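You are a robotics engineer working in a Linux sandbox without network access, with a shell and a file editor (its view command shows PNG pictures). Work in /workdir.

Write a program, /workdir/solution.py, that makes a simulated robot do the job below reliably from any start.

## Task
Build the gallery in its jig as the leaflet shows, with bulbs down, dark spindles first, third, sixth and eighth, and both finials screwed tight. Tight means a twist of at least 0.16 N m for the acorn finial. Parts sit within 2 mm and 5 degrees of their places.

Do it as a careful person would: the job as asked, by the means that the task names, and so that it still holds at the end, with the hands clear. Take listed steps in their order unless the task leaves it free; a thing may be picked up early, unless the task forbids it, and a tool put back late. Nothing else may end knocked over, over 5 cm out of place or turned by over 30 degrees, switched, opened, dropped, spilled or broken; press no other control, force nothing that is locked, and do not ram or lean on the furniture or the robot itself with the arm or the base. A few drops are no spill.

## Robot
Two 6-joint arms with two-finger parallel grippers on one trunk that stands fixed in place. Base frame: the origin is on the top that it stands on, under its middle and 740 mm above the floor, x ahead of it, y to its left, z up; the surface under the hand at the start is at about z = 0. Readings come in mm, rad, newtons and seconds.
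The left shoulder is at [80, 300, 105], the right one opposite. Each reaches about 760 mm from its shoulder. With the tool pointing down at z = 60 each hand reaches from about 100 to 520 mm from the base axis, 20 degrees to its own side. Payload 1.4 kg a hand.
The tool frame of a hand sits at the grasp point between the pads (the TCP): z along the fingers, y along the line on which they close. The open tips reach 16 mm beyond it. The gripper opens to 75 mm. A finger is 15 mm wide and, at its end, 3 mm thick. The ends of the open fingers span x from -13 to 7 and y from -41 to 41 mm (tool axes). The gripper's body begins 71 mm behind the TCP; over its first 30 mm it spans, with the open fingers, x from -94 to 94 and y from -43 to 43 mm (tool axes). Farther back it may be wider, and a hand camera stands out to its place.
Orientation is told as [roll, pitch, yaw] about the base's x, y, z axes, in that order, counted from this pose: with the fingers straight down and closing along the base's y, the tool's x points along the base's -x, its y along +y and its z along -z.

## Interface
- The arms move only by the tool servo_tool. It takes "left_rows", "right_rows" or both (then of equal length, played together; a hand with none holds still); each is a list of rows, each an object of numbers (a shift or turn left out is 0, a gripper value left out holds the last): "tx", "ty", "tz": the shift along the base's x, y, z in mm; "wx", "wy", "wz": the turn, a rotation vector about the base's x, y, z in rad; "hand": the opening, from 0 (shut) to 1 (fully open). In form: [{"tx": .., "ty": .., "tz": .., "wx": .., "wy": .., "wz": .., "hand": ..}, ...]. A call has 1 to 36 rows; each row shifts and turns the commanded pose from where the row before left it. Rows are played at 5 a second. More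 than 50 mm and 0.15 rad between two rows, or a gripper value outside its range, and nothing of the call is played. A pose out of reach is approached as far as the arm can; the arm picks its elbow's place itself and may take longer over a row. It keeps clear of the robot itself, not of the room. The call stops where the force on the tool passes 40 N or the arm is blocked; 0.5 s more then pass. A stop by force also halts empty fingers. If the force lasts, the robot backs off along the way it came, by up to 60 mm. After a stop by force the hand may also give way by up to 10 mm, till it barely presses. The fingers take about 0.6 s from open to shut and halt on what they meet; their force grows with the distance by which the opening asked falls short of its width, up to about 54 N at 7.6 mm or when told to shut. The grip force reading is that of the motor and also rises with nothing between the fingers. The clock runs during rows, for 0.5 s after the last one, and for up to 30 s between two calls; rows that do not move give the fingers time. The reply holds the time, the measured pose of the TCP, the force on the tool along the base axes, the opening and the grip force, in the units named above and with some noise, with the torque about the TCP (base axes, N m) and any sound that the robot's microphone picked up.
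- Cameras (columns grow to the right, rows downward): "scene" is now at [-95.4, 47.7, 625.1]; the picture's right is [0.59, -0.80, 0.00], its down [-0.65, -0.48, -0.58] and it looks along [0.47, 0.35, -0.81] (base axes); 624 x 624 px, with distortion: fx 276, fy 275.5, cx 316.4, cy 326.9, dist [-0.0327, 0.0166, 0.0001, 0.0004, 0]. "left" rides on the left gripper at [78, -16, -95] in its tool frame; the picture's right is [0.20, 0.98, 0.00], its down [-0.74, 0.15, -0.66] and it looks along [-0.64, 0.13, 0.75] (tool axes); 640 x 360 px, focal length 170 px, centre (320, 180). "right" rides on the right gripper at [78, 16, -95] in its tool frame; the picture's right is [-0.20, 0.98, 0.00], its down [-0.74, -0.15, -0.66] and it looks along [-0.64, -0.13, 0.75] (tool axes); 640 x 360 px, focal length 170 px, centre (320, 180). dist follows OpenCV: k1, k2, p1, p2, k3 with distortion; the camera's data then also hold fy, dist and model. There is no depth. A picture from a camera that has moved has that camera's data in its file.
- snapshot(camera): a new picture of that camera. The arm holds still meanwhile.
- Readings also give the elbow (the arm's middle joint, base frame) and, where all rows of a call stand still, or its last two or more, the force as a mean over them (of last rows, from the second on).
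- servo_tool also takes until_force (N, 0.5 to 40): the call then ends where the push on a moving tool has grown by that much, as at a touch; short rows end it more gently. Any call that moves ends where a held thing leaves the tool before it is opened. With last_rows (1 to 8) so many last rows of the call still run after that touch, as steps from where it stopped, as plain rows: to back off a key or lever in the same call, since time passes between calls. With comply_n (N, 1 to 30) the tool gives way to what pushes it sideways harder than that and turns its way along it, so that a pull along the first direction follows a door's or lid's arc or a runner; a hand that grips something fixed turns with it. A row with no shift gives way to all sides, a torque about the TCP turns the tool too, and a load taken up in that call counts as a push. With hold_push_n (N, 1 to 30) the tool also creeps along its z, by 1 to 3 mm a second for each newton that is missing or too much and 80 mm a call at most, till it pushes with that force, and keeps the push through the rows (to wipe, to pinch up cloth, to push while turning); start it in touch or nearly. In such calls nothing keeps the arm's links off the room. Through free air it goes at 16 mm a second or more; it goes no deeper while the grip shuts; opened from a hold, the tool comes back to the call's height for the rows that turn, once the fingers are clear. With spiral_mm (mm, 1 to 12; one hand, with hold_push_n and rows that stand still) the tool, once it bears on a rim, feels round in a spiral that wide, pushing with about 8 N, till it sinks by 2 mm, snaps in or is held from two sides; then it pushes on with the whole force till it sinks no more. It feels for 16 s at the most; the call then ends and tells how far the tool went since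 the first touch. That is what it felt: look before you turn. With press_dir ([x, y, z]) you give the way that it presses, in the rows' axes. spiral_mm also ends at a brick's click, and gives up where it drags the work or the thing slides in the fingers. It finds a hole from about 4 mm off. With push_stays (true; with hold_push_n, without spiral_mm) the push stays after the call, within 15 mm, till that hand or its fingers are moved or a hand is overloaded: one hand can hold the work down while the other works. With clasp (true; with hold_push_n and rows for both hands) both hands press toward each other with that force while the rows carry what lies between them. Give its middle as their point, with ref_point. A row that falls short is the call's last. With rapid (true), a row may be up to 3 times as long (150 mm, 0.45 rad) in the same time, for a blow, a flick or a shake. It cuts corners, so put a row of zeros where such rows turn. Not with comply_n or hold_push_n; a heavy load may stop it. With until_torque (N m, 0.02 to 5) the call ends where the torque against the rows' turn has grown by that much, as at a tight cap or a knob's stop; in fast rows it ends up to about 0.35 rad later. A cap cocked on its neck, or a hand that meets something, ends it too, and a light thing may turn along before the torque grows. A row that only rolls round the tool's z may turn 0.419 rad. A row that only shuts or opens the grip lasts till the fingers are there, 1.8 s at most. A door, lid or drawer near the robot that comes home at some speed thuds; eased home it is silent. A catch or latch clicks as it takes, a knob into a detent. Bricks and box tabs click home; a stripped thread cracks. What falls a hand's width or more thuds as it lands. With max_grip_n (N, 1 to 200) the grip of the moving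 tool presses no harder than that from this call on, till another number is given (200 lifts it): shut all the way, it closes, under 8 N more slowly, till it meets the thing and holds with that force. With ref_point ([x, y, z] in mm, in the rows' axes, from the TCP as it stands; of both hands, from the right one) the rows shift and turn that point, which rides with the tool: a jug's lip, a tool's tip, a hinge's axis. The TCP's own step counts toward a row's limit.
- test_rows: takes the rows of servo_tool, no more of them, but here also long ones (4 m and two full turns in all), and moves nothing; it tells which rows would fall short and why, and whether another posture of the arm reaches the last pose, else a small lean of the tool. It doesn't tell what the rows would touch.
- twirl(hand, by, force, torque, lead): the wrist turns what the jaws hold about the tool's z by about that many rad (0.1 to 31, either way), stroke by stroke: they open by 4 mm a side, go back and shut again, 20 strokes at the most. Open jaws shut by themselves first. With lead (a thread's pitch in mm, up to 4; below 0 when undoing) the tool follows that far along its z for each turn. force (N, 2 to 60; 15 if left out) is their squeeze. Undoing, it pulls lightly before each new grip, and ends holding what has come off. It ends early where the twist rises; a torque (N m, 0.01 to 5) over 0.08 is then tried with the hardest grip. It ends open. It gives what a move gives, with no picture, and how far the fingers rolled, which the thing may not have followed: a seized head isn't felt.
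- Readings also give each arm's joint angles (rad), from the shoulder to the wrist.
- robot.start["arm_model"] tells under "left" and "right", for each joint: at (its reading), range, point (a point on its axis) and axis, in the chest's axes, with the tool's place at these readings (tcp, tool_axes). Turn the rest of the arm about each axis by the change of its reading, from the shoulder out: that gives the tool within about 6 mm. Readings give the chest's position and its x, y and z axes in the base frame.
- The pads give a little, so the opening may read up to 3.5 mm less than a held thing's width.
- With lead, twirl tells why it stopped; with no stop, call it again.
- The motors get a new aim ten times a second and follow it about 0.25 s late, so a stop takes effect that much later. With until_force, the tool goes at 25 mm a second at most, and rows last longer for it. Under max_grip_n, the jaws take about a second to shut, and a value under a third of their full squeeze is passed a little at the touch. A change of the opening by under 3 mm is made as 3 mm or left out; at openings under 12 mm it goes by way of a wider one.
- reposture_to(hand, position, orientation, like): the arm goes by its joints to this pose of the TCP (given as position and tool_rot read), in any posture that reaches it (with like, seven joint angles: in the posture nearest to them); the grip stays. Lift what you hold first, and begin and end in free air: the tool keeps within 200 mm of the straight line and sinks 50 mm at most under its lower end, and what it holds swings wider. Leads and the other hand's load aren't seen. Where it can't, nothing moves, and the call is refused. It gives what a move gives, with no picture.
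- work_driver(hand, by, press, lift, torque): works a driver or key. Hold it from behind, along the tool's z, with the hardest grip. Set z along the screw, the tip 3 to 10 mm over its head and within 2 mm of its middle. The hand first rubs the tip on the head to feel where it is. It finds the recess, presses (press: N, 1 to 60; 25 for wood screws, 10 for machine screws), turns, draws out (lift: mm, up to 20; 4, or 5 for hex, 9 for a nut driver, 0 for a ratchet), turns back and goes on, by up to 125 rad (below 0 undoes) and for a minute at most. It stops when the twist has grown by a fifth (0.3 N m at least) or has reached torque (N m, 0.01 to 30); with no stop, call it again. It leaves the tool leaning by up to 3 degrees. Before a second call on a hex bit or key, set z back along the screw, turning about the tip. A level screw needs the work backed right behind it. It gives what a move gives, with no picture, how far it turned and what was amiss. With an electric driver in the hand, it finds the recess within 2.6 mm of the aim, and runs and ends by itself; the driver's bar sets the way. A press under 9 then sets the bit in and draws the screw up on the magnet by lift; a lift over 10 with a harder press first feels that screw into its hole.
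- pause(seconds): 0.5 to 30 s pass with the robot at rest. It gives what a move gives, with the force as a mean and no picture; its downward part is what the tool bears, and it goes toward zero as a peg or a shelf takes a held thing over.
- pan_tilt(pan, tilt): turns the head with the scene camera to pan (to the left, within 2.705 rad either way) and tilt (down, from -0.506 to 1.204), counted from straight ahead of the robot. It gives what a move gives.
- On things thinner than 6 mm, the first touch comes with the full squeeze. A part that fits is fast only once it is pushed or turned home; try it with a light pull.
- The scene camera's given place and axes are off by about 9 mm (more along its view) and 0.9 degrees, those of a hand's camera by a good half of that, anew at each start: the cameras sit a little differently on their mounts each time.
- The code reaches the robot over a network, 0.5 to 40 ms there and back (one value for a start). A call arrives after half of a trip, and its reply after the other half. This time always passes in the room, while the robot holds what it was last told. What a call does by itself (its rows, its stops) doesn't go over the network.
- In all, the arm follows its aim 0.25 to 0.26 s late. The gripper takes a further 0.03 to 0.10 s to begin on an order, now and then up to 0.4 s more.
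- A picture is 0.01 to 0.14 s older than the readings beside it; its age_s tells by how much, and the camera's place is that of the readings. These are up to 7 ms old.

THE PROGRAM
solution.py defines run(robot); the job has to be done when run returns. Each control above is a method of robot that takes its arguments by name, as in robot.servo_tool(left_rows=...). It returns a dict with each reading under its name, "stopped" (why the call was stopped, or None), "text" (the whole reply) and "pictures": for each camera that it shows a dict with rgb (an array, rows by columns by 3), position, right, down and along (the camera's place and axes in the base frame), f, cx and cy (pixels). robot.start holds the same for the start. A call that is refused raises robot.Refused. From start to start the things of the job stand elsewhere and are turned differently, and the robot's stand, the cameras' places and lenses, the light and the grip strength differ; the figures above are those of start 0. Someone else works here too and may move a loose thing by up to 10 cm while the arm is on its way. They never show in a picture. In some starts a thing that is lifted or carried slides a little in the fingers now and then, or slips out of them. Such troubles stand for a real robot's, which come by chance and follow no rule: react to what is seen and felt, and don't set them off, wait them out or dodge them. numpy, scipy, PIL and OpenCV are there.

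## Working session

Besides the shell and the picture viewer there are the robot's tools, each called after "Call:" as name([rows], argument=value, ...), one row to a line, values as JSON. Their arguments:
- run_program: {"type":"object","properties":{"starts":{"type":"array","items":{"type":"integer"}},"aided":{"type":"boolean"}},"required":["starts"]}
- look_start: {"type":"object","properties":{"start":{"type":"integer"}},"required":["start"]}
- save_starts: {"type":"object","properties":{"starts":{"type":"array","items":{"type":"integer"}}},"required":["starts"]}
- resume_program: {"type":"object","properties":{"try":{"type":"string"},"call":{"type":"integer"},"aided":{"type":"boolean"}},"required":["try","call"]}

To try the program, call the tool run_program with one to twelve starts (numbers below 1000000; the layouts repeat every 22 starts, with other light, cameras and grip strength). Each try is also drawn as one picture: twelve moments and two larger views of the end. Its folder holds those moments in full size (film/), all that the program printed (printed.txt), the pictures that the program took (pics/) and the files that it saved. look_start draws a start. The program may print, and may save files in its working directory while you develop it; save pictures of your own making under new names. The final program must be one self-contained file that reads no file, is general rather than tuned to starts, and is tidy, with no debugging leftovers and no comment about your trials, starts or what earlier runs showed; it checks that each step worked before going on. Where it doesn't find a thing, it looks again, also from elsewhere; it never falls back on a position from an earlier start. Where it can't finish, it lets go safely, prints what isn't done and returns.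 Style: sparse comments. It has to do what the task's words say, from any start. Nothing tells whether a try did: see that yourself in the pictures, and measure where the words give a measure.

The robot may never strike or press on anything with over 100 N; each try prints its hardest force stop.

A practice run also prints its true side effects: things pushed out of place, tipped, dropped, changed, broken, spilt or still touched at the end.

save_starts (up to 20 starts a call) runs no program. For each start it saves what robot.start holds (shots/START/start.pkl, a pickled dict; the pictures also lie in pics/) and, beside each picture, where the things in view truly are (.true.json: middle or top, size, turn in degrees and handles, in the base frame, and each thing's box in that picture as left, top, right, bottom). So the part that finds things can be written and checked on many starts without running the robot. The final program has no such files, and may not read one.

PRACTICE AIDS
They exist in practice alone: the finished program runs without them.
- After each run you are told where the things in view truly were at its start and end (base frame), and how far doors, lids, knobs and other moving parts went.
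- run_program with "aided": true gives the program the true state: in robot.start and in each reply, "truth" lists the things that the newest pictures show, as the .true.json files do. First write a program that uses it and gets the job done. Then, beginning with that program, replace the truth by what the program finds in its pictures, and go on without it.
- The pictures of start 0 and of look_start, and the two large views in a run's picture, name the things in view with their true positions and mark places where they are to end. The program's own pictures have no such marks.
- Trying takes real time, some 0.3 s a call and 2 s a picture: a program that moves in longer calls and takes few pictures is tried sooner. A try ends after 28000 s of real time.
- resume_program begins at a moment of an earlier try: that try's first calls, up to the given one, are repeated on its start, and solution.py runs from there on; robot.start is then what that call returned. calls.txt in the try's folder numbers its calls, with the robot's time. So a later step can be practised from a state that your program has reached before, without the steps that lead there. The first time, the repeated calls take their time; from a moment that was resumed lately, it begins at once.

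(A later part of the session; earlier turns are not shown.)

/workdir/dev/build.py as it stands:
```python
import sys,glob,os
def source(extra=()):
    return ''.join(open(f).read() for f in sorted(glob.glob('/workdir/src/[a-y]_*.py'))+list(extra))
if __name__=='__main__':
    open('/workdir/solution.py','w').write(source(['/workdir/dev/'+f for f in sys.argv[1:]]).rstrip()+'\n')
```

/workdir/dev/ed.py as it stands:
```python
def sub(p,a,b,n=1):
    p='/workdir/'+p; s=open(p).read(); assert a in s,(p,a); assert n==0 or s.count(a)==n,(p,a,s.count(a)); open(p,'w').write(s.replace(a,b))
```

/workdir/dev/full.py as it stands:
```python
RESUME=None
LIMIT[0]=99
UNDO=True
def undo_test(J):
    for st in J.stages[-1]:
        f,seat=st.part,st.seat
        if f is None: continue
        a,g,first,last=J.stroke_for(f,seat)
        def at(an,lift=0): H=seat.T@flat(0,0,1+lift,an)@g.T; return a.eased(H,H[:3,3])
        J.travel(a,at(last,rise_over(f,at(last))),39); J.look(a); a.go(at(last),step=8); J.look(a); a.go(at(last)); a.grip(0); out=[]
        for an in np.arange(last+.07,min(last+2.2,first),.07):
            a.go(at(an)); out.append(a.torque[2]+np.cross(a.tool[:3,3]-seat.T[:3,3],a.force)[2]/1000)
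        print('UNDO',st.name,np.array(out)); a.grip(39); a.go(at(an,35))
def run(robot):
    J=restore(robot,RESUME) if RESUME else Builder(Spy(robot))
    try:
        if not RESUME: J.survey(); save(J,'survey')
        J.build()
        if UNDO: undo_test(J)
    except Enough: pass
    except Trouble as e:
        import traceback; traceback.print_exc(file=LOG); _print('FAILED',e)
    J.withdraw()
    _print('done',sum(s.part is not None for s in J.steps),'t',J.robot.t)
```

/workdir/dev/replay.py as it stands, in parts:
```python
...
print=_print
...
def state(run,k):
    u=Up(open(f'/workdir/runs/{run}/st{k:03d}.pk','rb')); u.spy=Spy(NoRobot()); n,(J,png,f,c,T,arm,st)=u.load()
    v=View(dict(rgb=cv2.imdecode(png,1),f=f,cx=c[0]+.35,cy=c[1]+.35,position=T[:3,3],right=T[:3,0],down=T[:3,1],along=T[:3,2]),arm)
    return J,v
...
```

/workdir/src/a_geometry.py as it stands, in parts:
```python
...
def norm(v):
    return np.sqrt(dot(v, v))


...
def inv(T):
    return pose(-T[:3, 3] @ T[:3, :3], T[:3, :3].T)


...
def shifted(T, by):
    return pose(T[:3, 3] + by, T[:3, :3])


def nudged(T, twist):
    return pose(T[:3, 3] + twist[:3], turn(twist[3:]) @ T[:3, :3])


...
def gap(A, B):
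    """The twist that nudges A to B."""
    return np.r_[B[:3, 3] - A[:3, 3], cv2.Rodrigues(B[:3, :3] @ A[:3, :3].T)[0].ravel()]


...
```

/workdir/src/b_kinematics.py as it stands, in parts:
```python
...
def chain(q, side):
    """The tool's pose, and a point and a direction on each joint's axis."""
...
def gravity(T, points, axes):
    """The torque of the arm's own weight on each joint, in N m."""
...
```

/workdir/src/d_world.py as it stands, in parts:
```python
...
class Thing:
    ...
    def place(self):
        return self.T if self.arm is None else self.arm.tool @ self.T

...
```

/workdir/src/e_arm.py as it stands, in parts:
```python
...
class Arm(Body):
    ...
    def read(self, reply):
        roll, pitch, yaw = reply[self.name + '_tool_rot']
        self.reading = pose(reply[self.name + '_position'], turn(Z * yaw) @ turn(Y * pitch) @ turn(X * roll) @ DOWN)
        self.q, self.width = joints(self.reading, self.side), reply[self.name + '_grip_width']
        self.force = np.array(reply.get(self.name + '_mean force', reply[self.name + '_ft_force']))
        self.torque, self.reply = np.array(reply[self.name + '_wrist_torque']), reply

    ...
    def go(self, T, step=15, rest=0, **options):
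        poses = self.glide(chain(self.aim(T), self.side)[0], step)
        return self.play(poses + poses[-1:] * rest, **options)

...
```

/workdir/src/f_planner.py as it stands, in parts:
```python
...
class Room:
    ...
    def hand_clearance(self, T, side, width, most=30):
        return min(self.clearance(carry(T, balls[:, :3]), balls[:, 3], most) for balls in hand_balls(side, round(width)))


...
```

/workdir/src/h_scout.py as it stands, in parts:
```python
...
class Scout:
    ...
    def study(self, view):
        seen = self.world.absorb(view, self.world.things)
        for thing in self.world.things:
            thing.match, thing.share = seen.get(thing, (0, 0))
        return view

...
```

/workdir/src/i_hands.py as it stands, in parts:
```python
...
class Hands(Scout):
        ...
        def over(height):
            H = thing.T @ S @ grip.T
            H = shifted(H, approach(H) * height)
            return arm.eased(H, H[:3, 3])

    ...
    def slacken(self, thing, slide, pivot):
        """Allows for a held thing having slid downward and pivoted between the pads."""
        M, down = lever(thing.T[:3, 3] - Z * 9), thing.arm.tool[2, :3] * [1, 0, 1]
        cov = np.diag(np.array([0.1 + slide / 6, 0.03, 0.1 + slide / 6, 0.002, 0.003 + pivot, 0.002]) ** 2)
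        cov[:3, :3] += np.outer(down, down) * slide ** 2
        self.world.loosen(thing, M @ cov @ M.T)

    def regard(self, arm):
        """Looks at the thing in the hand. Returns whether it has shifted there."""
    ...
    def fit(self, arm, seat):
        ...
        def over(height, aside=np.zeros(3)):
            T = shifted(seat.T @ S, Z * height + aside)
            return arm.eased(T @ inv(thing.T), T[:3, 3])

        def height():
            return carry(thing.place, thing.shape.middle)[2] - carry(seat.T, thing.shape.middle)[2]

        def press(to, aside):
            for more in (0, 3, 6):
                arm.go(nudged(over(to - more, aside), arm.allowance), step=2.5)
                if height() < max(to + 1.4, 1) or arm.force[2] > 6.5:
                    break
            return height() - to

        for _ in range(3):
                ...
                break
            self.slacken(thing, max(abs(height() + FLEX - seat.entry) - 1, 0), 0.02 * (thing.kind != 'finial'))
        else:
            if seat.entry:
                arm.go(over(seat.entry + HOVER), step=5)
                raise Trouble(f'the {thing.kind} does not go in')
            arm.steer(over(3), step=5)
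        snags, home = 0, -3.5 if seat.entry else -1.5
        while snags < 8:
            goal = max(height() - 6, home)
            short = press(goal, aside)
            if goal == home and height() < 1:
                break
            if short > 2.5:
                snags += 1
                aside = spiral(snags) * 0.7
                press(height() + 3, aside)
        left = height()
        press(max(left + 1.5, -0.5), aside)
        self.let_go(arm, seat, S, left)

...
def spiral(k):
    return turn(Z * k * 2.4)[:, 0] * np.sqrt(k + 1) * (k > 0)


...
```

View /workdir/runs/029_start46/film.png

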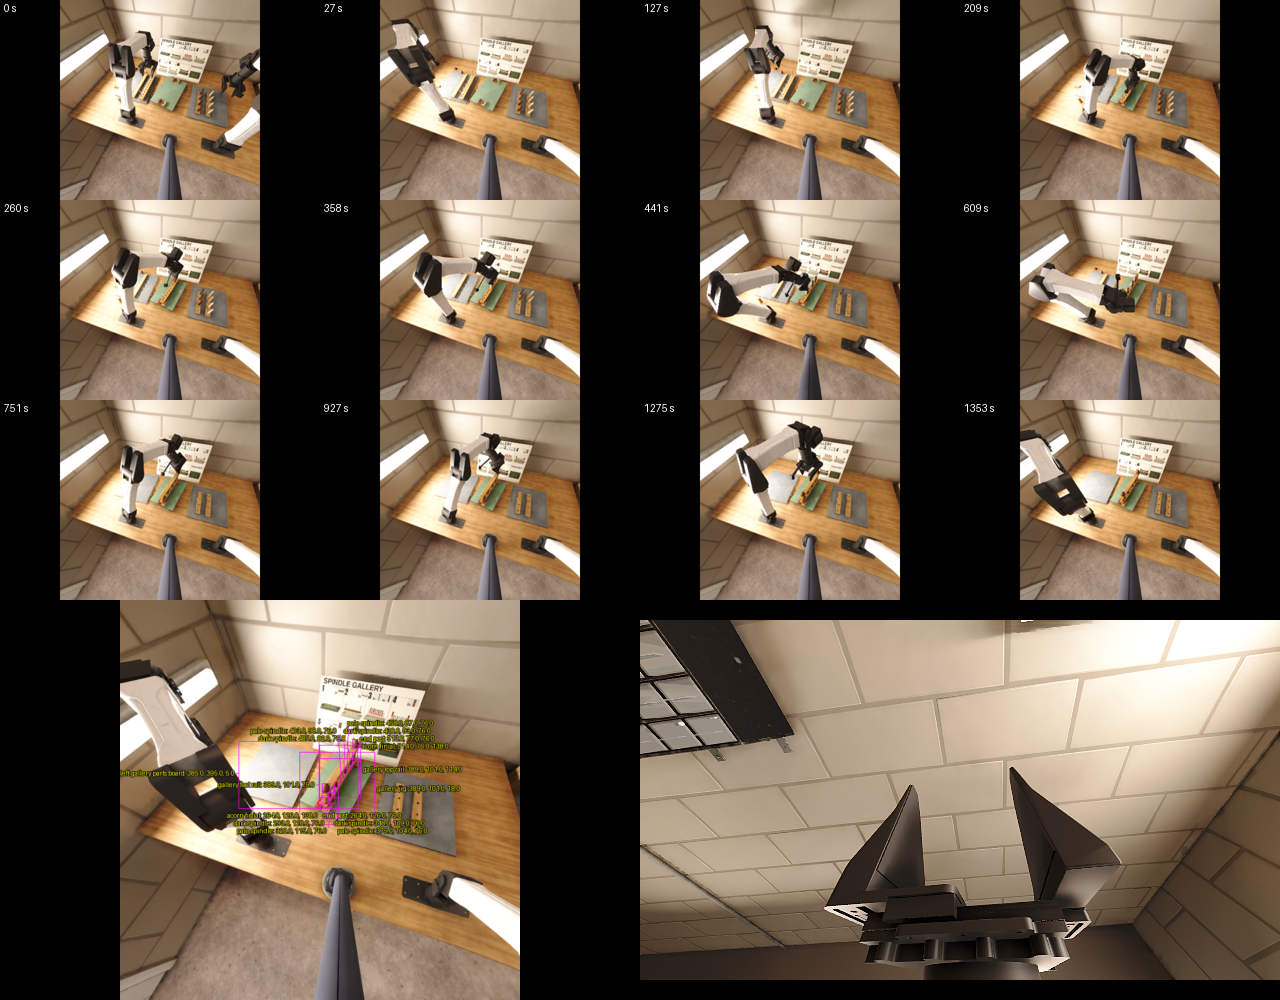

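```bash
cd /workdir; sed -n '146,187p' runs/029_start46/log.txt | cut -c1-200; echo; sed -n '145,219p' runs/029_start51/log.txt | cut -c1-200
```

```text
PLAN spindle [ 432. -228.   52.] lean 0 left tilt 50 cost 1.0 z [ 0.38 -0.67 -0.64] yz 0.00 direct 0.0s
  look 51 [286] t429 [-0.8 -0.8  0.5 -1.5 -0.9 -0.1] st100 sp98 sp79 le95 
  look 52 [288] t430 [ 0.9  0.7 -0.5  1.3  0.8  2.4] st99 sp85 sp71 le100 
  look 53 [296] t441 [-0.2 -0.5  0.  -0.6 -1.3 -0.1] ji94 fo95 st95 sp96 sp87 sp86 sp93 sp84 sp86 *sp97 sp96 le71 [ 0.   0.2 -0.  -1.  -6.1  1.1]
  look 54 [298] t442 [-0.1  0.1 -0.2  0.5  0.   0.2] ji95 fo89 st97 sp94 sp84 sp87 sp98 sp92 sp78 *sp95 sp97 le62 bo100 [-0.  -0.  -0.1 -0.4 -7.4  0.5]
    press [300] to z 108.3 miss [  1.6  -2.1   4.2 -16.6  -2.7  -3.8] F [-2.  2.  6.] w 12.5
    press [301] to z 105.3 miss [  3.   -3.6   5.6 -25.3  -9.3  -7.1] F [1. 0. 3.] w 12.5
    press [302] to z 102.3 miss [  3.   -3.6   5.8 -23.9 -11.4  -7.1] F [0. 0. 4.] w 12.5
    press [303] to z 101.1 miss [  3.2  -4.1   6.6 -25.6 -14.1  -7.6] F [-0.  2.  8.] w 12.5
    press [304] to z 109.6 miss [  3.8  -3.3   2.8 -20.3  -8.6  -5.5] F [ 0. -1. -3.] w 12.5
    press [305] to z 106.6 miss [  3.1  -3.6   4.7 -17.   -9.5  -4.7] F [ 3. -1.  1.] w 12.5
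    press [306] to z 104.1 miss [  3.6  -2.8   5.1 -18.9 -10.8  -4.7] F [-0. -2.  2.] w 12.5
    press [307] to z 101.1 miss [  3.5  -3.2   6.6 -22.1 -15.4  -5.4] F [1. 0. 6.] w 12.5
    press [308] to z 98.1 miss [  4.   -3.6   8.9 -27.1 -17.1  -7.9] F [-2.  2.  9.] w 12.5
    press [309] to z 100.0 miss [  4.1  -3.9   7.1 -29.7 -18.9  -7.8] F [-3.  2.  6.] w 12.5
    press [310] to z 97.0 miss [  4.5  -3.8   9.7 -31.7 -19.3  -8.5] F [-3.  1. 10.] w 12.5
    press [311] to z 108.7 miss [  2.5  -2.2   1.7 -13.9  -9.6  -7. ] F [ 1. -1. -3.] w 12.5
    press [312] to z 103.2 miss [  2.9  -2.2   4.9 -15.5 -10.9  -5.1] F [1. 0. 4.] w 12.5
    press [313] to z 100.2 miss [  3.1  -3.5   7.1 -23.4 -16.9  -8.3] F [-2.  2. 10.] w 12.5
    press [314] to z 109.3 miss [  2.2  -4.5   1.9 -16.2 -10.2  -8. ] F [ 1. -3. -4.] w 12.5
    press [315] to z 104.0 miss [  2.6  -3.6   4.1 -20.6 -10.9  -5.2] F [ 2. -0.  5.] w 12.5
    press [316] to z 101.0 miss [  2.9  -4.3   6.4 -26.3 -15.5  -9.4] F [-1.  1.  8.] w 12.5
    press [317] to z 100.3 miss [  3.1  -4.3   6.9 -26.8 -16.7  -8.6] F [-2.  0.  8.] w 12.5
    press [318] to z 109.2 miss [  3.7  -2.7   0.8 -16.2 -14.2  -7.2] F [ 1. -1. -3.] w 12.5
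    press [319] to z 102.8 miss [  3.4  -3.2   4.3 -17.4 -19.7  -4.8] F [1. 2. 6.] w 12.5
    press [320] to z 99.8 miss [  3.8  -3.8   6.9 -23.4 -25.5  -3.2] F [-3.  3. 10.] w 12.5
    press [321] to z 108.6 miss [  1.8  -2.3   2.2 -15.  -11.6  -1.7] F [-2.  1. -2.] w 12.5
    press [322] to z 103.7 miss [  1.9  -2.4   4.4 -18.3  -9.8  -3. ] F [-0. -1.  6.] w 12.5
    press [323] to z 100.7 miss [  2.3  -3.2   7.  -21.7 -13.6  -3.8] F [-2.  2.  8.] w 12.5
    press [324] to z 109.6 miss [  3.4  -4.2   1.7 -19.4 -12.3  -4. ] F [ 1. -2. -2.] w 12.5
    press [325] to z 104.2 miss [  2.9  -3.9   4.7 -21.9 -12.4  -4.5] F [ 0. -1.  2.] w 12.5
    press [326] to z 101.2 miss [  2.9  -3.9   5.6 -22.1 -14.3  -4. ] F [-1.  1.  5.] w 12.5
    press [327] to z 98.2 miss [  3.7  -4.4   8.1 -29.  -20.4  -6.4] F [-2.  1.  8.] w 12.5
    press [328] to z 99.8 miss [  4.   -4.2   6.8 -30.8 -21.6  -6.3] F [-2. -0.  3.] w 12.5
    press [329] to z 96.8 miss [  3.7  -5.3   9.1 -31.4 -20.4  -7.8] F [-4.  3. 10.] w 12.5
    press [330] to z 107.9 miss [  3.1  -1.    2.2 -14.9 -12.7  -3.1] F [ 0.  1. -2.] w 12.5
    press [331] to z 103.0 miss [  3.2  -0.7   4.3 -14.3 -13.8  -3.6] F [ 0. -0.  4.] w 12.5
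    press [332] to z 100.0 miss [  3.8  -2.    6.6 -21.7 -19.   -2.6] F [-3.  2.  9.] w 12.5
    press [333] to z 108.6 miss [  1.1  -3.    1.6 -15.   -7.5  -3.3] F [-2. -1. -2.] w 12.5
    press [334] to z 110.5 miss [  1.3  -2.9   1.  -17.3  -5.7  -4.3] F [-0. -2. -2.] w 12.5
  look 55 [337] t482 [-0.3 -0.4  0.  -0.6 -0.1  1. ] ji94 fo91 st91 sp91 sp83 sp91 sp89 sp82 sp84 sp95 sp92 le59 
LETGO spindle left 5.7 [0.13 0.72 0.  ] match 0.95

PLAN post [230. 787.  39.] lean 0 left tilt 30 cost 0.4 z [ 0.07  0.5  -0.86] yz -0.00 direct 0.1s
  look 62 [295] t497 [-1.1  0.6 -0.   0.8  1.   2.4] po84 po80 fi88 fi100 bo92 
  look 63 [298] t499 [ 0.8 -0.1 -0.2  0.4 -0.5 -2.1] po85 po84 fi75 fi95 bo96 
  look 64 [306] t509 [ 0.2  0.6  0.2  2.1 -0.7 -0.1] ji99 fo97 to99 *po89 po72 fi82 sp87 sp90 le54 bo98 [-0.  -0.   0.  -2.5 -2.5  1.5]
  look 65 [308] t510 [-0.5 -0.1 -0.1  0.7  3.3 -2.3] ji97 fo100 to97 *po85 po66 fi82 sp81 sp89 le54 bo100 [-0.2  0.1  0.2 -1.4 -2.2  0.8]
    press [311] to z 188.9 miss [-2.6 -2.4  0.2 -4.5  6.3  1.5] F [2. 1. 3.] w 21.5
    press [312] to z 183.0 miss [-2.6 -2.6  0.4 -4.6  6.2  1.7] F [2. 1. 2.] w 21.5
    press [313] to z 177.3 miss [-3.2 -2.3  0.6 -2.3  1.6  2.8] F [ 0. -1.  2.] w 21.5
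    press [314] to z 171.9 miss [-3.1 -2.   0.  -5.3  6.   3. ] F [2. 1. 2.] w 21.5
    press [315] to z 165.9 miss [-2.8 -2.4  0.1 -5.2  5.9  3. ] F [3. 0. 3.] w 21.5
    press [316] to z 160.0 miss [-2.9 -1.9 -0.5 -5.4  5.8  5.1] F [2. 1. 2.] w 21.5
    press [317] to z 153.5 miss [-2.7 -2.5  0.1 -4.6  5.5  2.2] F [2. 2. 2.] w 21.5
    press [318] to z 147.5 miss [-2.  -3.4  0.5 -4.2  3.5 -2.6] F [1. 2. 2.] w 21.5
    press [319] to z 142.0 miss [-1.7 -3.6  0.5 -6.2  4.  -2.5] F [1. 2. 3.] w 21.5
    press [320] to z 136.5 miss [-2.3 -3.2  0.6 -5.8  5.6  0.5] F [1. 2. 2.] w 21.5
    press [321] to z 131.1 miss [-2.7 -2.5 -0.  -6.2  5.5  2.6] F [ 1. -0.  2.] w 21.5
    press [322] to z 125.0 miss [-2.  -3.  -0.3 -6.   5.4  0.6] F [1. 1. 1.] w 21.5
    press [323] to z 118.7 miss [-1.1 -3.2  0.1 -6.6  3.7 -2.2] F [-1.  1.  1.] w 21.5
    press [324] to z 112.8 miss [-1.9 -3.4 -0.4 -7.2  5.6 -1.2] F [2. 1. 2.] w 21.5
    press [325] to z 106.4 miss [-1.8 -3.6  0.5 -6.2  5.3 -1.2] F [2. 1. 3.] w 21.5
    press [326] to z 103.4 miss [-1.8 -4.1  2.8 -1.5  5.8 -2.4] F [-3. -2.  8.] w 21.5
    press [327] to z 107.6 miss [-1.8 -3.1 -0.8 -0.5  3.8  0.7] F [-2. -2. -4.] w 21.5
  look 66 [330] t533 [ 0.4  0.5  0.4  1.6 -2.4  2.4] ji97 fo68 to97 po89 po52 fi85 fi58 sp93 sp92 sp78 le61 bo98 
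LETGO post left -0.7 [0.75 0.06 0.01] match 0.89
CHECKPOINT end post 2 call 330 t 533
PLAN post [ 76. 836.  11.] lean 90 left tilt -50 cost 2.9 z [-0.11  0.64 -0.76] yz 0.00 direct 0.2s
  look 67 [334] t539 [-1.   0.2  0.5  0.9  0.4  2.5] po93 bo94 
  look 68 [337] t541 [ 0.2 -0.1 -0.3 -1.  -0.8 -0.1] po89 bo94 
  look 69 [346] t556 [-0.   1.6  0.2  6.2  2.5  6.6] ji99 fo92 po93 *po99 st92 sp84 sp76 sp84 sp73 sp87 sp85 sp66 sp93 le97 bo100 [-0.   0.1 -0.1 -4.5  1.8 -5.3]
  look 70 [348] t558 [ 0.   0.5 -0.   0.4 -2.5  1.1] ji95 fo92 to43 po95 *po82 st89 sp90 sp82 sp90 sp86 sp81 sp83 sp86 sp82 le100 bo100 [ 0.1 -0.   0.  -0.4  1.7 -0.5]
    press [350] to z 190.6 miss [ 1.2  1.5 -2.1  4.4 10.9 -5.2] F [1. 0. 1.] w 21.2
    press [351] to z 184.3 miss [ 1.9  1.8 -1.5  3.5 10.4 -4.3] F [ 0. -0.  2.] w 21.2
    press [352] to z 178.6 miss [  4.4   0.5   4.1   8.5 -28.  -12.3] F [-1. -1.  6.] w 21.2
    press [353] to z 175.6 miss [  5.4   0.6   6.9  10.  -42.8 -15.9] F [-1. -1.  6.] w 21.2
    press [354] to z 172.6 miss [  6.6  -0.2   9.2  10.8 -56.6 -21. ] F [-2. -1.  8.] w 21.2
    press [355] to z 187.2 miss [ 2.1 -0.1 -1.4  7.9  1.4 -3.6] F [-0.  0. -3.] w 21.2
    press [356] to z 181.6 miss [ 2.3  0.7  1.   1.2 -2.6 -3.9] F [-0.  1.  2.] w 21.2
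    press [357] to z 178.6 miss [  3.5   0.4   4.    2.4 -24.7 -11.4] F [-1. -3.  4.] w 21.2
    press [358] to z 175.6 miss [  5.   -0.    6.5   3.4 -41.5 -15.4] F [-1. -2.  5.] w 21.2
    press [359] to z 187.4 miss [ 1.5  1.7 -1.   4.  -0.  -5.1] F [ 0.  2. -1.] w 21.2
    press [360] to z 182.2 miss [ 1.6  1.9  0.5  0.5 -1.5 -3.1] F [-1. -2.  3.] w 21.2
    press [361] to z 179.2 miss [  3.6   1.7   3.6   0.8 -20.3  -9.6] F [-2. -2.  4.] w 21.2
    press [362] to z 176.2 miss [  5.6   1.2   6.2   3.7 -38.7 -11.2] F [-1. -1.  5.] w 21.2
    press [363] to z 178.7 miss [  4.7   1.3   4.1   4.9 -28.4  -8.9] F [-1.  2.  1.] w 21.2
    press [364] to z 175.7 miss [  4.    0.3   6.7   6.2 -31.2 -13. ] F [-0. -0.  5.] w 21.2
    press [365] to z 172.7 miss [  6.1   0.4   9.4   6.3 -49.1 -16.3] F [-2. -1.  6.] w 21.2
    press [366] to z 187.4 miss [ 2.8  0.5 -1.8 -4.7 -3.1 -0. ] F [-1. -1. -2.] w 21.2
    press [367] to z 181.5 miss [ 3.2  0.4  1.2 -7.1 -1.4 -0.7] F [0. 0. 3.] w 21.2
    press [368] to z 178.5 miss [  5.    0.1   4.1  -7.8 -22.8  -5.9] F [-2. -1.  5.] w 21.2
    press [369] to z 175.5 miss [  5.9  -0.6   6.7  -3.8 -37.9 -12.2] F [-2. -2.  6.] w 21.2
    press [370] to z 187.5 miss [ 2.4  0.8 -1.5  4.   3.2 -2.4] F [ 1.  2. -2.] w 21.2
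    press [371] to z 181.8 miss [ 2.4  1.3  0.6 -3.6 -2.4 -5.1] F [ 1. -1.  2.] w 21.2
    press [372] to z 178.8 miss [  4.2   1.4   3.7  -2.5 -19.2  -9. ] F [-1. -1.  5.] w 21.2
    press [373] to z 175.8 miss [  5.3   0.1   6.2   2.7 -39.1 -17.7] F [ 1. -1.  5.] w 21.2
    press [374] to z 178.2 miss [  5.1   0.2   3.9   3.8 -37.  -15.3] F [0. 0. 2.] w 21.2
    press [375] to z 175.2 miss [  5.6   0.2   6.8   3.1 -41.1 -16. ] F [-3. -1.  5.] w 21.2
    press [376] to z 172.2 miss [  7.1   0.2   9.3   2.9 -55.  -20.3] F [-4. -2.  8.] w 21.2
    press [377] to z 186.8 miss [ 3.2  1.5 -1.5 -2.  -5.9 -2.2] F [-1.  1. -3.] w 21.2
    press [378] to z 181.2 miss [  3.4   1.6   1.6  -2.7 -11.1  -4.2] F [-2. -3.  3.] w 21.2
    press [379] to z 178.2 miss [  4.5   0.7   4.1   2.5 -28.  -11.8] F [-1.  0.  6.] w 21.2
    press [380] to z 175.2 miss [  6.4   0.7   7.1  -0.4 -45.7 -14.1] F [-3. -2.  6.] w 21.2
    press [381] to z 187.6 miss [ 2.5 -0.5 -2.2 -9.8 -3.2 -3.6] F [ 0. -1. -2.] w 21.2
    press [382] to z 181.2 miss [  3.3  -0.3   0.8 -14.6 -11.7  -7.8] F [-2. -2.  5.] w 21.2
    press [383] to z 178.2 miss [  5.   -0.9   3.7  -8.9 -29.3 -11.5] F [-2. -1.  5.] w 21.2
    press [384] to z 175.2 miss [  6.3  -1.1   6.5  -6.6 -44.9 -15.9] F [-3. -2.  6.] w 21.2
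    press [385] to z 187.0 miss [ 3.   2.5 -2.2  1.1 -5.3 -2.4] F [ 0.  0. -2.] w 21.2
    press [386] to z 180.7 miss [  4.    2.3   1.9  -2.7 -10.5  -6.5] F [-1. -1.  4.] w 21.2
    press [387] to z 177.7 miss [  5.3   1.5   5.    2.7 -28.3 -12.2] F [ 0. -0.  6.] w 21.2
    press [388] to z 174.7 miss [  6.5   1.    7.3   4.6 -42.9 -18.4] F [-1. -2.  6.] w 21.2
    press [389] to z 187.3 miss [ 3.2  0.6 -1.7 -7.9 -2.8 -2.2] F [-0.  2. -2.] w 21.2
    press [390] to z 188.9 miss [  3.5   0.8  -2.3 -10.8  -1.8  -1.5] F [-2. -2. -2.] w 21.2
  look 71 [393] t607 [ 0.2  0.5 -0.2  7.4 -0.2  6.3] ji95 fo91 to55 po94 po96 st84 sp87 sp84 sp89 sp77 sp87 sp84 sp95 sp72 le97 bo100 
  look 72 [396] t613 [ 0.6 -0.3 -0.1  0.2  1.3 -0.9] ji92 fo74 po72 po79 st95 sp99 sp94 sp95 sp95 sp94 sp93 sp86 sp89 le61 bo100 
VERIFY post True 0.79
LETGO post left 78.8 [0.42 0.4  0.01] match 0.79
```

```bash
cd /workdir; cat > /tmp/t2.py <<'E'
exec(open('/workdir/dev/replay.py').read())
np.set_printoptions(precision=4,suppress=True)
for run in ('029_start46','029_start51'):
    D=np.loadtxt(f'/workdir/runs/{run}/q.txt'); D=D[D[:,1]>0]
    sent,q,F,M=D[:,2:8],D[:,8:14],D[:,14:17],D[:,17:20]
    tau=[];G=[]
    for k in range(len(D)):
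        T,p,ax=chain(q[k],1); tau.append(np.cross(ax,(T[:3,3]-p)/1000)@F[k]+ax@M[k]); G.append(gravity(T,p,ax))
    tau=np.array(tau); G=np.array(G); dq=q-sent
    for j in range(6):
        A=np.c_[tau[:,j],G[:,j],np.ones(len(D))]; c,*_=np.linalg.lstsq(A,dq[:,j],rcond=None); r=dq[:,j]-A@c
        print(run,j,'compl',c,'res %.4f'%r.std(),'dq std %.4f'%dq[:,j].std(),'tau std %.2f'%tau[:,j].std(), 'inverse fit %.4f'%(1/np.polyfit(dq[:,j],tau[:,j],1)[0]))
E
python /tmp/t2.py
```

```text
029_start46 0 compl [-0.0017  0.     -0.0017] res 0.0066 dq std 0.0067 tau std 0.50 inverse fit -0.1071
029_start46 1 compl [ 0.0009 -0.0006  0.0045] res 0.0076 dq std 0.0079 tau std 0.97 inverse fit 0.1006
029_start46 2 compl [ 0.0017  0.0062 -0.0365] res 0.0126 dq std 0.0131 tau std 1.42 inverse fit 0.0582
029_start46 3 compl [-0.0023 -0.0118  0.0054] res 0.0125 dq std 0.0136 tau std 1.02 inverse fit -0.0961
029_start46 4 compl [ 0.0064 -0.0079 -0.0009] res 0.0089 dq std 0.0092 tau std 0.17 inverse fit 0.3139
029_start46 5 compl [ 0.0276 -0.3791 -0.0023] res 0.0086 dq std 0.0095 tau std 0.15 inverse fit 0.1563
029_start51 0 compl [-0.0029  0.     -0.0007] res 0.0083 dq std 0.0084 tau std 0.26 inverse fit -0.3589
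029_start51 1 compl [ 0.0024  0.0008 -0.0051] res 0.0083 dq std 0.0089 tau std 0.53 inverse fit 0.0853
029_start51 2 compl [ 0.0003 -0.0064  0.0339] res 0.0088 dq std 0.0090 tau std 1.06 inverse fit 0.3974
029_start51 3 compl [ 0.0003  0.0115 -0.0023] res 0.0101 dq std 0.0107 tau std 0.63 inverse fit -6.7588
029_start51 4 compl [ 0.0239 -0.0133  0.0034] res 0.0088 dq std 0.0103 tau std 0.18 inverse fit 0.1188
029_start51 5 compl [ 0.0391 -0.0026  0.0052] res 0.0140 dq std 0.0145 tau std 0.10 inverse fit 0.5848
```

```bash
cd /workdir; cat > /tmp/t2.py <<'E'
exec(open('/workdir/dev/replay.py').read())
import re
np.set_printoptions(precision=4,suppress=True)
for run in ('029_start46','029_start51'):
    D=np.loadtxt(f'/workdir/runs/{run}/q.txt'); D=D[D[:,1]>0]
    ns={int(x) for x in re.findall(r'press \[(\d+)\]',open(f'/workdir/runs/{run}/log.txt').read())}
    D=D[[int(n) in ns for n in D[:,0]]]
    sent,q,F,M=D[:,2:8],D[:,8:14],D[:,14:17],D[:,17:20]
    tau=[]
    for k in range(len(D)):
        T,p,ax=chain(q[k],1); tau.append(np.cross(ax,(T[:3,3]-p)/1000)@F[k]+ax@M[k])
    tau=np.array(tau); dq=q-sent
    c=np.diff(D[:,0])==1; dt,dd=np.diff(tau,axis=0)[c],np.diff(dq,axis=0)[c]
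    print(run,c.sum())
    for j in range(6):
        k=dt[:,j]@dd[:,j]/(dt[:,j]@dt[:,j]); print(j,'compl %.4f'%k,'inv %.4f'%(dd[:,j]@dd[:,j]/(dt[:,j]@dd[:,j])),'corr %.2f'%np.corrcoef(dt[:,j],dd[:,j])[0,1],'dq %.4f tau %.2f'%(dd[:,j].std(),dt[:,j].std()))
D=np.loadtxt('/workdir/runs/029_start51/q.txt')
for r in D[(D[:,0]>=350)&(D[:,0]<=358)]:
    T,p,ax=chain(r[8:14],1)
    print(int(r[0]),'dq',((r[8:14]-r[2:8])*1000).round(),'tau',(np.cross(ax,(T[:3,3]-p)/1000)@r[14:17]+ax@r[17:20]).round(2),r[14:20])
print(r[8:14],T)
E
python /tmp/t2.py
```

```text
029_start46 140
0 compl -0.0010 inv -0.0335 corr -0.17 dq 0.0021 tau 0.36
1 compl 0.0015 inv 0.0027 corr 0.76 dq 0.0041 tau 2.02
2 compl 0.0021 inv 0.0034 corr 0.78 dq 0.0059 tau 2.18
3 compl -0.0044 inv -0.0172 corr -0.50 dq 0.0070 tau 0.81
4 compl 0.0091 inv 0.0348 corr 0.51 dq 0.0032 tau 0.18
5 compl 0.0077 inv 0.1180 corr 0.25 dq 0.0022 tau 0.07
029_start51 96
0 compl -0.0021 inv -0.0400 corr -0.23 dq 0.0031 tau 0.34
1 compl 0.0022 inv 0.0060 corr 0.62 dq 0.0036 tau 0.98
2 compl 0.0026 inv 0.0035 corr 0.86 dq 0.0055 tau 1.85
3 compl -0.0052 inv -0.0831 corr -0.23 dq 0.0077 tau 0.37
4 compl 0.0342 inv 0.0519 corr 0.81 dq 0.0167 tau 0.40
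5 compl -0.0011 inv -1.0632 corr -0.04 dq 0.0031 tau 0.09
350 dq [-14. -14.   9. -12.  -6. -31.] tau [-0.13 -0.1  -0.18  0.12  0.17 -0.03] [0.8  0.3  1.2  0.03 0.07 0.  ]
351 dq [-19. -16.   7. -15.  -3. -36.] tau [ 0.   -0.13 -0.42  0.04  0.18 -0.04] [ 0.4  -0.3   1.8   0.01  0.12  0.  ]
352 dq [-15. -11.   7.  -8.  35. -26.] tau [ 0.29 -0.43 -1.37  0.08  0.72 -0.07] [-0.9  -1.2   5.7   0.01  0.07 -0.01]
353 dq [-14. -13.   6.  -3.  50. -24.] tau [ 0.3  -0.5  -1.46  0.15  0.77 -0.05] [-1.4  -1.    6.3   0.01  0.07  0.  ]
354 dq [-14. -13.   6.  -4.  65. -27.] tau [ 0.35 -0.63 -1.73  0.25  0.92 -0.1 ] [-1.6  -0.9   7.8   0.03  0.14 -0.04]
355 dq [-15.  -4.   6. -15.   4. -27.] tau [-0.03  0.24  0.73 -0.06 -0.39  0.01] [-0.1   0.5  -3.1   0.   -0.07 -0.03]
356 dq [-15. -10.   3. -10.   8. -25.] tau [-0.06 -0.2  -0.26  0.17  0.12  0.01] [-0.2   0.6   1.7  -0.01  0.09 -0.01]
357 dq [-10. -12.   5.  -6.  30. -19.] tau [ 0.55 -0.19 -1.34 -0.22  0.52 -0.15] [-1.   -2.8   4.3   0.01  0.1  -0.02]
358 dq [-12. -13.   6.  -6.  48. -21.] tau [ 0.44 -0.36 -1.45 -0.11  0.66 -0.05] [-1.3  -2.1   5.2  -0.03  0.05  0.02]
[ 1.5435 -0.4552  2.3356  1.4673  2.3821 -1.271 ] [[  0.6536   0.23     0.7211 212.4997]
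 [  0.1652  -0.9731   0.1606 193.6015]
 [  0.7386   0.0141  -0.674  172.599 ]
 [  0.       0.       0.       1.    ]]
```

```bash
cd /workdir; cat > /tmp/t2.py <<'E'
exec(open('/workdir/dev/replay.py').read())
D=np.loadtxt('/workdir/runs/029_start46/q.txt')
for r in D[((D[:,0]>=299)&(D[:,0]<=314))|((D[:,0]>=237)&(D[:,0]<=250))]:
    T,p,ax=chain(r[8:14],1)
    print(int(r[0]),T[:3,3].round(1),'dq',((r[8:14]-r[2:8])*1000).round(),r[14:20])
J,v=state('029_start46',54); J.study(v); a=J.active; t=a.held
st=[s for s in J.steps if s.part is None and 'spindle' in s.name]; print([s.name for s in st])
seat=min(st,key=lambda s:norm(s.seat.T[:2,3]-t.place[:2,3])).seat
print('place',t.place, 'seat',seat.T[:3,3],'inhand',gap(inv(a.hold.T),t.T))
room=J.room(a)
for h in (12,8,4,0):
    H=shifted(a.tool,seat.T[:3,3]+Z*h-t.place[:3,3]); print(h,room.hand_clearance(H,1,13),room.hand_clearance(H,1,21))
E
python /tmp/t2.py; python dev/mont.py 2>&1 | head -3; cat dev/mont.py
```

```text
237 [ 378.8 -222.7   88.8] dq [-1.  1. -1.  1. -6. -8.] [ 3.8  -6.8   0.8   0.07  0.05 -0.01]
238 [ 379.6 -223.6   91.6] dq [ -1.   3.  -9.   3.  -6. -10.] [-3.7   5.2  -0.6  -0.02 -0.03 -0.02]
239 [ 378.3 -222.3   89.2] dq [-2. -0.  0. -3. -7. -7.] [ 3.8  -6.    0.7   0.04 -0.01 -0.01]
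240 [ 378.3 -223.4   90.8] dq [ -1.   3. -12.   5.  -6.  -5.] [-3.02  5.07  0.24 -0.05 -0.01 -0.05]
241 [ 380.  -223.8  112.9] dq [-2.  6. -5. -3.  0.  0.] [-2.9   3.9  -2.4  -0.05 -0.06  0.02]
242 [ 379.3 -224.4  140.7] dq [-0.  0. -2. -7. -0. -0.] [ 0.1   1.1  -1.1  -0.04 -0.04 -0.04]
243 [267.   -2.2 223.3] dq [ 1.  6. -5. -9.  7.  9.] [ 1.4  -3.1   2.   -0.02 -0.04  0.09]
244 [366.7 105.9 222.6] dq [ 6. -2. -1.  1.  3.  1.] [ 2.1  -1.4   0.1   0.   -0.04 -0.03]
245 [367.7 108.3 133.3] dq [-1. -4. -3.  7.  4.  2.] [-0.5  -0.9   2.7   0.06  0.09  0.02]
247 [369.3 108.2 122. ] dq [-3.  2. -5.  7. -2. -1.] [-1.8   0.2   1.8   0.04  0.09  0.03]
249 [369.2 107.4 119.7] dq [-1. -2. -1.  3.  0. -1.] [0.1  0.   1.2  0.04 0.06 0.07]
250 [371.1 105.  116.3] dq [ 0. -3. -4. -8. -2.  1.] [-0.9   0.7   5.8   0.11  0.14  0.01]
299 [315.3 119.6 120. ] dq [ -4.  -4.  -0.   2. -10.   0.] [ 0.1   1.2   1.7   0.01  0.09 -0.01]
300 [317.1 116.6 116.3] dq [ -4.   1.  -9.  -3. -16.   4.] [-2.3   1.8   6.1   0.11  0.16 -0.01]
301 [318.5 115.1 114.7] dq [ -6.   2.  -9. -15. -22.   4.] [ 0.7   0.1   2.8  -0.14  0.    0.  ]
302 [318.5 115.  111.9] dq [ -4.   0.  -9. -14. -20.   4.] [ 0.2   0.4   4.   -0.04  0.09 -0.05]
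303 [318.7 114.5 111.4] dq [ -3.  -1.  -9. -16. -19.   5.] [-0.1   1.6   7.5   0.03  0.06  0.01]
304 [318.6 116.2 116.4] dq [ -6.   7.  -4. -22. -18.   3.] [ 0.3  -1.3  -3.2  -0.1  -0.12  0.04]
305 [318.  115.8 115.2] dq [ -1.   5. -10. -13. -11.   5.] [ 2.9  -0.9   1.   -0.02  0.    0.  ]
306 [318.5 116.6 113.1] dq [ -5.   4. -10. -12. -16.   2.] [-0.4  -1.6   2.1  -0.04  0.02  0.04]
307 [318.4 116.2 111.5] dq [ -4.  -1. -10. -14. -16.   3.] [ 0.8   0.5   6.2   0.02  0.08 -0.01]
308 [318.8 115.8 110.8] dq [ -7.  -3. -15. -10. -22.   2.] [-2.1   1.6   9.2   0.05  0.1   0.02]
309 [318.9 115.5 110.9] dq [ -7.  -2.  -7. -22. -23.   3.] [-3.1   1.7   5.9   0.    0.07  0.02]
310 [319.3 115.5 110.5] dq [ -9.  -4. -15. -14. -26.   2.] [-3.    1.3  10.3   0.04  0.1   0.04]
311 [318.  115.1 114.3] dq [ -3.   3.   0. -18. -13.  -1.] [ 1.   -1.1  -3.   -0.11 -0.13 -0.01]
312 [318.4 115.1 111.9] dq [ -5.   1.  -9.  -9. -13.  -0.] [ 1.2   0.    3.8   0.01  0.09 -0.05]
313 [318.6 113.7 111.1] dq [ -4.  -4.  -9. -13. -18.   1.] [-1.5   2.2   9.6   0.06  0.1  -0.02]
314 [319.  115.9 115.2] dq [  1.   5.  -0. -24. -11.   4.] [ 0.8  -2.6  -3.9  -0.14 -0.14  0.06]
  look 1 [0] t0 [-0.1  0.1 -0.2  0.5  0.   0.2] ji95 fo89 st97 sp94 sp84 sp87 sp98 sp92 sp78 *sp95 sp97 le62 bo100 [-0.  -0.  -0.1 -0.4 -7.4  0.5]
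['spindle 1', 'spindle 2']
place [[  0.55   0.84  -0.   312.69]
 [ -0.84   0.55   0.01 113.23]
 [  0.01  -0.     1.    51.08]
 [  0.     0.     0.     1.  ]] seat [313.5  113.57  36.47] inhand [-0.4   0.14 -0.16 -0.   -0.01  0.  ]
12 8.981956224390172 6.912249266124036
8 8.034601278662095 5.717065794419534
4 8.040023508338807 5.721360960282703
0 8.057109201350597 5.739288118580684
usage: mont.py [-h] [-o O] [-c C] [-s S] [-n] [--crop CROP] files [files ...]
mont.py: error: the following arguments are required: files
import sys
from PIL import Image, ImageDraw
def mont(files,out,cols=2,scale=1.0,rot=True,crop=None):
    ims=[]
    for f in files:
        im=Image.open(f).convert('RGB')
        if crop: im=im.crop(crop)
        if rot and 'scene' not in f: im=im.rotate(180)
        im=im.resize((int(im.width*scale),int(im.height*scale)),Image.BICUBIC)
        ImageDraw.Draw(im).text((3,3),f.split('/')[-1],fill=(255,0,255))
        ims.append(im)
    w=max(i.width for i in ims);h=max(i.height for i in ims)
    W=Image.new('RGB',(w*cols,h*((len(ims)+cols-1)//cols)))
    for i,im in enumerate(ims): W.paste(im,((i%cols)*w,(i//cols)*h))
    W.save(out)
if __name__=='__main__':
    import argparse
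    p=argparse.ArgumentParser(); p.add_argument('files',nargs='+'); p.add_argument('-o',default='/tmp/m.png'); p.add_argument('-c',type=int,default=2); p.add_argument('-s',type=float,default=1); p.add_argument('-n',action='store_true'); p.add_argument('--crop',default=None)
    a=p.parse_args(); mont(a.files,a.o,a.c,a.s,not a.n,tuple(map(int,a.crop.split(','))) if a.crop else None)
```

View /workdir/runs/029_start46/ov054.jpg

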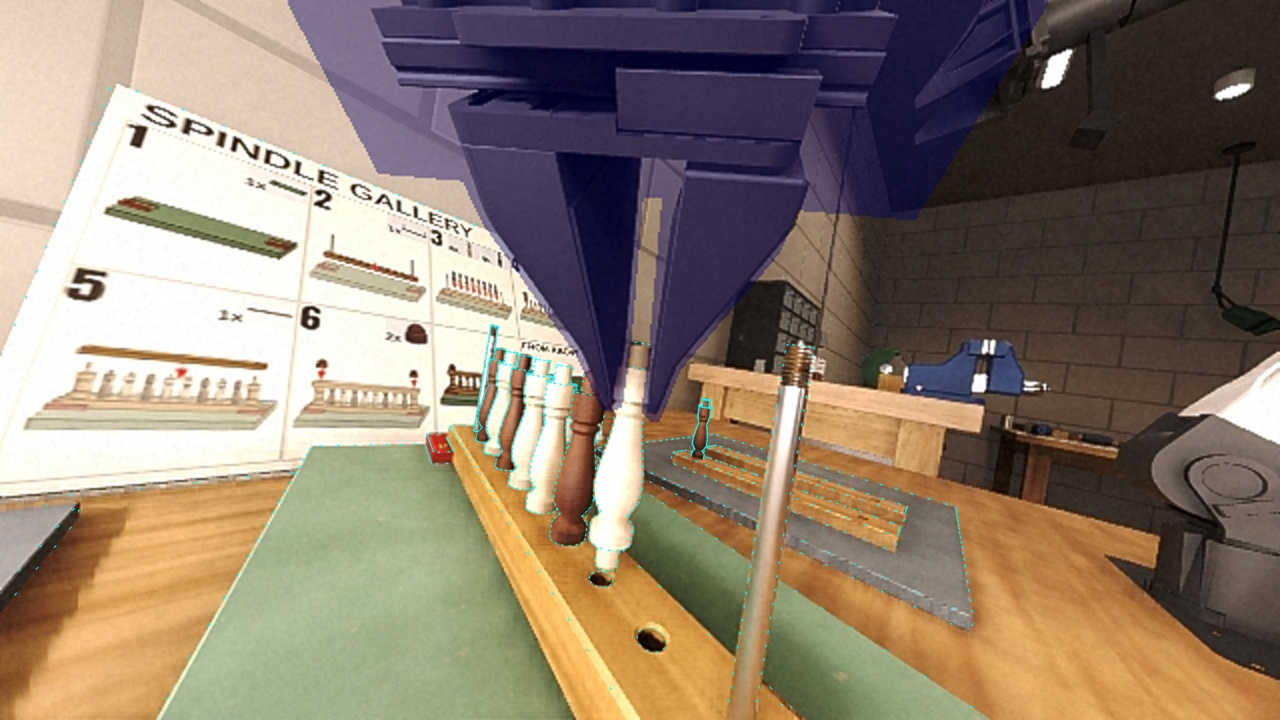

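```bash
cd /workdir; cat > /tmp/e.py <<'E'
import sys; sys.path.insert(0,'/workdir/dev')
from ed import sub
sub('src/i_hands.py','''            for more in (0, 3, 6):
                arm.go(nudged(over(to - more, aside), arm.allowance), step=2.5)
                if height() < max(to + 1.4, 1) or arm.force[2] > 6.5:
                    break
            return height() - to
''','''            """Goes down to a height; where it lags, it pushes harder and makes up for the wrist's give."""
            T, push = over(to, aside), arm.allowance
            for _ in range(3):
                arm.go(nudged(T, push), step=2.5)
                if height() < max(to + 1.4, 1) or arm.force[2] > 7:
                    break
                push = push + gap(arm.tool, T) * [1, 1, 0, 1, 1, 1] - [0, 0, 2.5, 0, 0, 0]
            return height() - to
''')
sub('src/i_hands.py','''        while snags < 8:
''','''        while snags < 2 + seat.entry / 8:
''')
sub('src/i_hands.py','''                aside = spiral(snags) * 0.7
                press(height() + 3, aside)
''','''                press(height() + 2, aside)
                self.slacken(thing, 0, 0.03)
                self.regard(arm)
                aside = spiral(snags - 1) * 0.5
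''')
E
python /tmp/e.py; sed -i 's/^UNDO=True/UNDO=False/' dev/full.py; python dev/build.py devlib.py exp_base.py full.py; python dev/mock.py 2 | tail -1; cat > dev/brief.py <<'E'
import sys,re,glob
for d in sorted(sum([glob.glob('/workdir/runs/%s*'%a) for a in sys.argv[1:]],[])):
    print('==',d.split('/')[-1]); L=open(d+'/log.txt').read().split('\n'); n=0; out=[]; looks=0; prev=''
    for l in L:
        if l.startswith('    press'): n+=1
        elif l.startswith('  look'): looks+=1
        elif l.startswith('PLAN'):
            m=re.match(r'PLAN (\w+).*lean (\d+) (\w+) tilt (\S+).*(direct|STOP)',l); out.append('\n' if m[1][:2] in('fi',) else ''); out.append(' %s%s%s t%s%s'%(m[1][:2],'~' if int(m[2])>8 else '','R' if m[3]=='right' else '',m[4],' STOP' if m[5]=='STOP' else '')); n=looks=0
        elif l.startswith('LETGO'):
            m=re.match(r'LETGO .* left (\S+) (.*) match (\S+)',l); out.append(' p%d l%d%s m%s;'%(n,looks,' LEFT '+m[1] if float(m[1])>1.2 else '',m[3][2:]))
        elif l.startswith('   screw'): prev=(prev+' '+l.split('twist ')[1][:4])[-20:]
        elif l.startswith('CHECKPOINT finial'): out.append(' tw'+prev)
        elif l.startswith('CHECKPOINT survey'): out.append(' survey '+l.split('survey')[1])
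        elif l.startswith('STROKE'): out.append(' '+l[7:])
        elif l.startswith('INSPECT'):
            v=re.findall(r'(-?\d+\.\d) (-?\d+\.\d)',l); out.append(' INSPECT n%d max %.1f %.1f'%(len(v),max(float(a) for a,b in v),max(abs(float(b)) for a,b in v)))
        elif l.startswith(('Trying','VERIFY','   no way','   slow','UNDO','Traceback','<run')) or re.match(r'  \[\d+\]',l): out.append('\n  ! '+l.strip()[:200]+'\n')
    print(re.sub('\n+','\n',''.join(out)))
E
python dev/brief.py 029
```

```text
time 839 calls 616 looks 115
== 029_start46
 survey  call 50 t 170 fo t10 p12 l6 m95; sp t40 p8 l6 m96; sp t40 p10 l5 m83; sp t30 p4 l5 m92; sp t40 p14 l6 m95; sp t50 p6 l5 m90; sp t40 p4 l5 m88; sp t50 p35 l5 LEFT 5.7 m95; sp t40 p5 l5 m94; po t40 p26 l9 m77; po~ t-50 p20 l5 m87; INSPECT n11 max 1.2 0.7 to t20 p6 l5 m97;
 fi t30 p5 l6 m72; left tilt 40 span 1.95 tw 0.09 0.26 0.39 0.52
 fi~ t130 STOP p3 l4 m66;
 fi~ t70 p4 l5 m89; left tilt 0 span 4.05
  ! VERIFY finial True 0.77
 tw 0.16 0.28 0.42 0.37 INSPECT n14 max 0.6 1.5 left tilt 0 span 4.05
  ! UNDO finial 1 [-0.42 -0.33 -0.24 -0.19 -0.17 -0.12 -0.08 -0.08 -0.12 -0.08 -0.08 -0.07 -0.09 -0.1  -0.04 -0.07 -0.06 -0.07 -0.07 -0.09 -0.07 -0.05 -0.1  -0.1  -0.1  -0.1  -0.05 -0.09 -0.05 -0.11 -0.06
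 left tilt 40 span 1.95
  ! UNDO finial 2 [-0.29 -0.33 -0.25 -0.26 -0.13 -0.14 -0.16 -0.15 -0.12 -0.13 -0.15 -0.14 -0.13 -0.06 -0.07 -0.05 -0.06 -0.07 -0.06 -0.1  -0.12 -0.1  -0.15 -0.1  -0.1  -0.07 -0.12]

== 029_start51
 survey  call 56 t 198 fo t0 p5 l6 m95; sp t20 p4 l5 m92; sp t10 p4 l5 m92; sp t10 p4 l5 m91; sp t10 p4 l5 m89; sp t10 p5 l5 m93; sp t10 p4 l5 m93; sp t10 p4 l5 m95; sp t20 p4 l5 m94; po t30 p17 l5 m89; po~ t-50
  ! VERIFY post True 0.79
 p41 l6 LEFT 78.8 m79; INSPECT n11 max 1.0 0.9 to t0 p7 l5 m65;
 fi~ t-110 STOP p2 l4 m94;
 fi~ t70 p4 l6 m91; left tilt 0 span 4.20 tw 0.16 0.25 0.36 0.39
 fi~ t140 STOP p2 l4 m27;
 fi~R t60 p13 l8 m81; left tilt 0 span 4.35 tw 0.12 0.29 0.35 0.43 INSPECT n14 max 0.8 0.9 left tilt 0 span 4.35
  ! UNDO finial 1 [-0.39 -0.33 -0.32 -0.21 -0.27 -0.24 -0.16 -0.31 -0.26 -0.19 -0.13 -0.12 -0.07 -0.06 -0.1  -0.06 -0.05 -0.12 -0.09 -0.04 -0.09 -0.08 -0.05 -0.09 -0.09 -0.05 -0.07 -0.04 -0.09 -0.08 -0.1 
 left tilt 0 span 4.20
  ! UNDO finial 2 [-0.31 -0.23 -0.2  -0.16 -0.14 -0.13 -0.09 -0.15 -0.08 -0.08 -0.1  -0.06 -0.06 -0.09 -0.1  -0.09 -0.05 -0.07 -0.07 -0.06 -0.07 -0.08 -0.05 -0.04 -0.07 -0.05 -0.03 -0.08 -0.03 -0.1  -0.08
```

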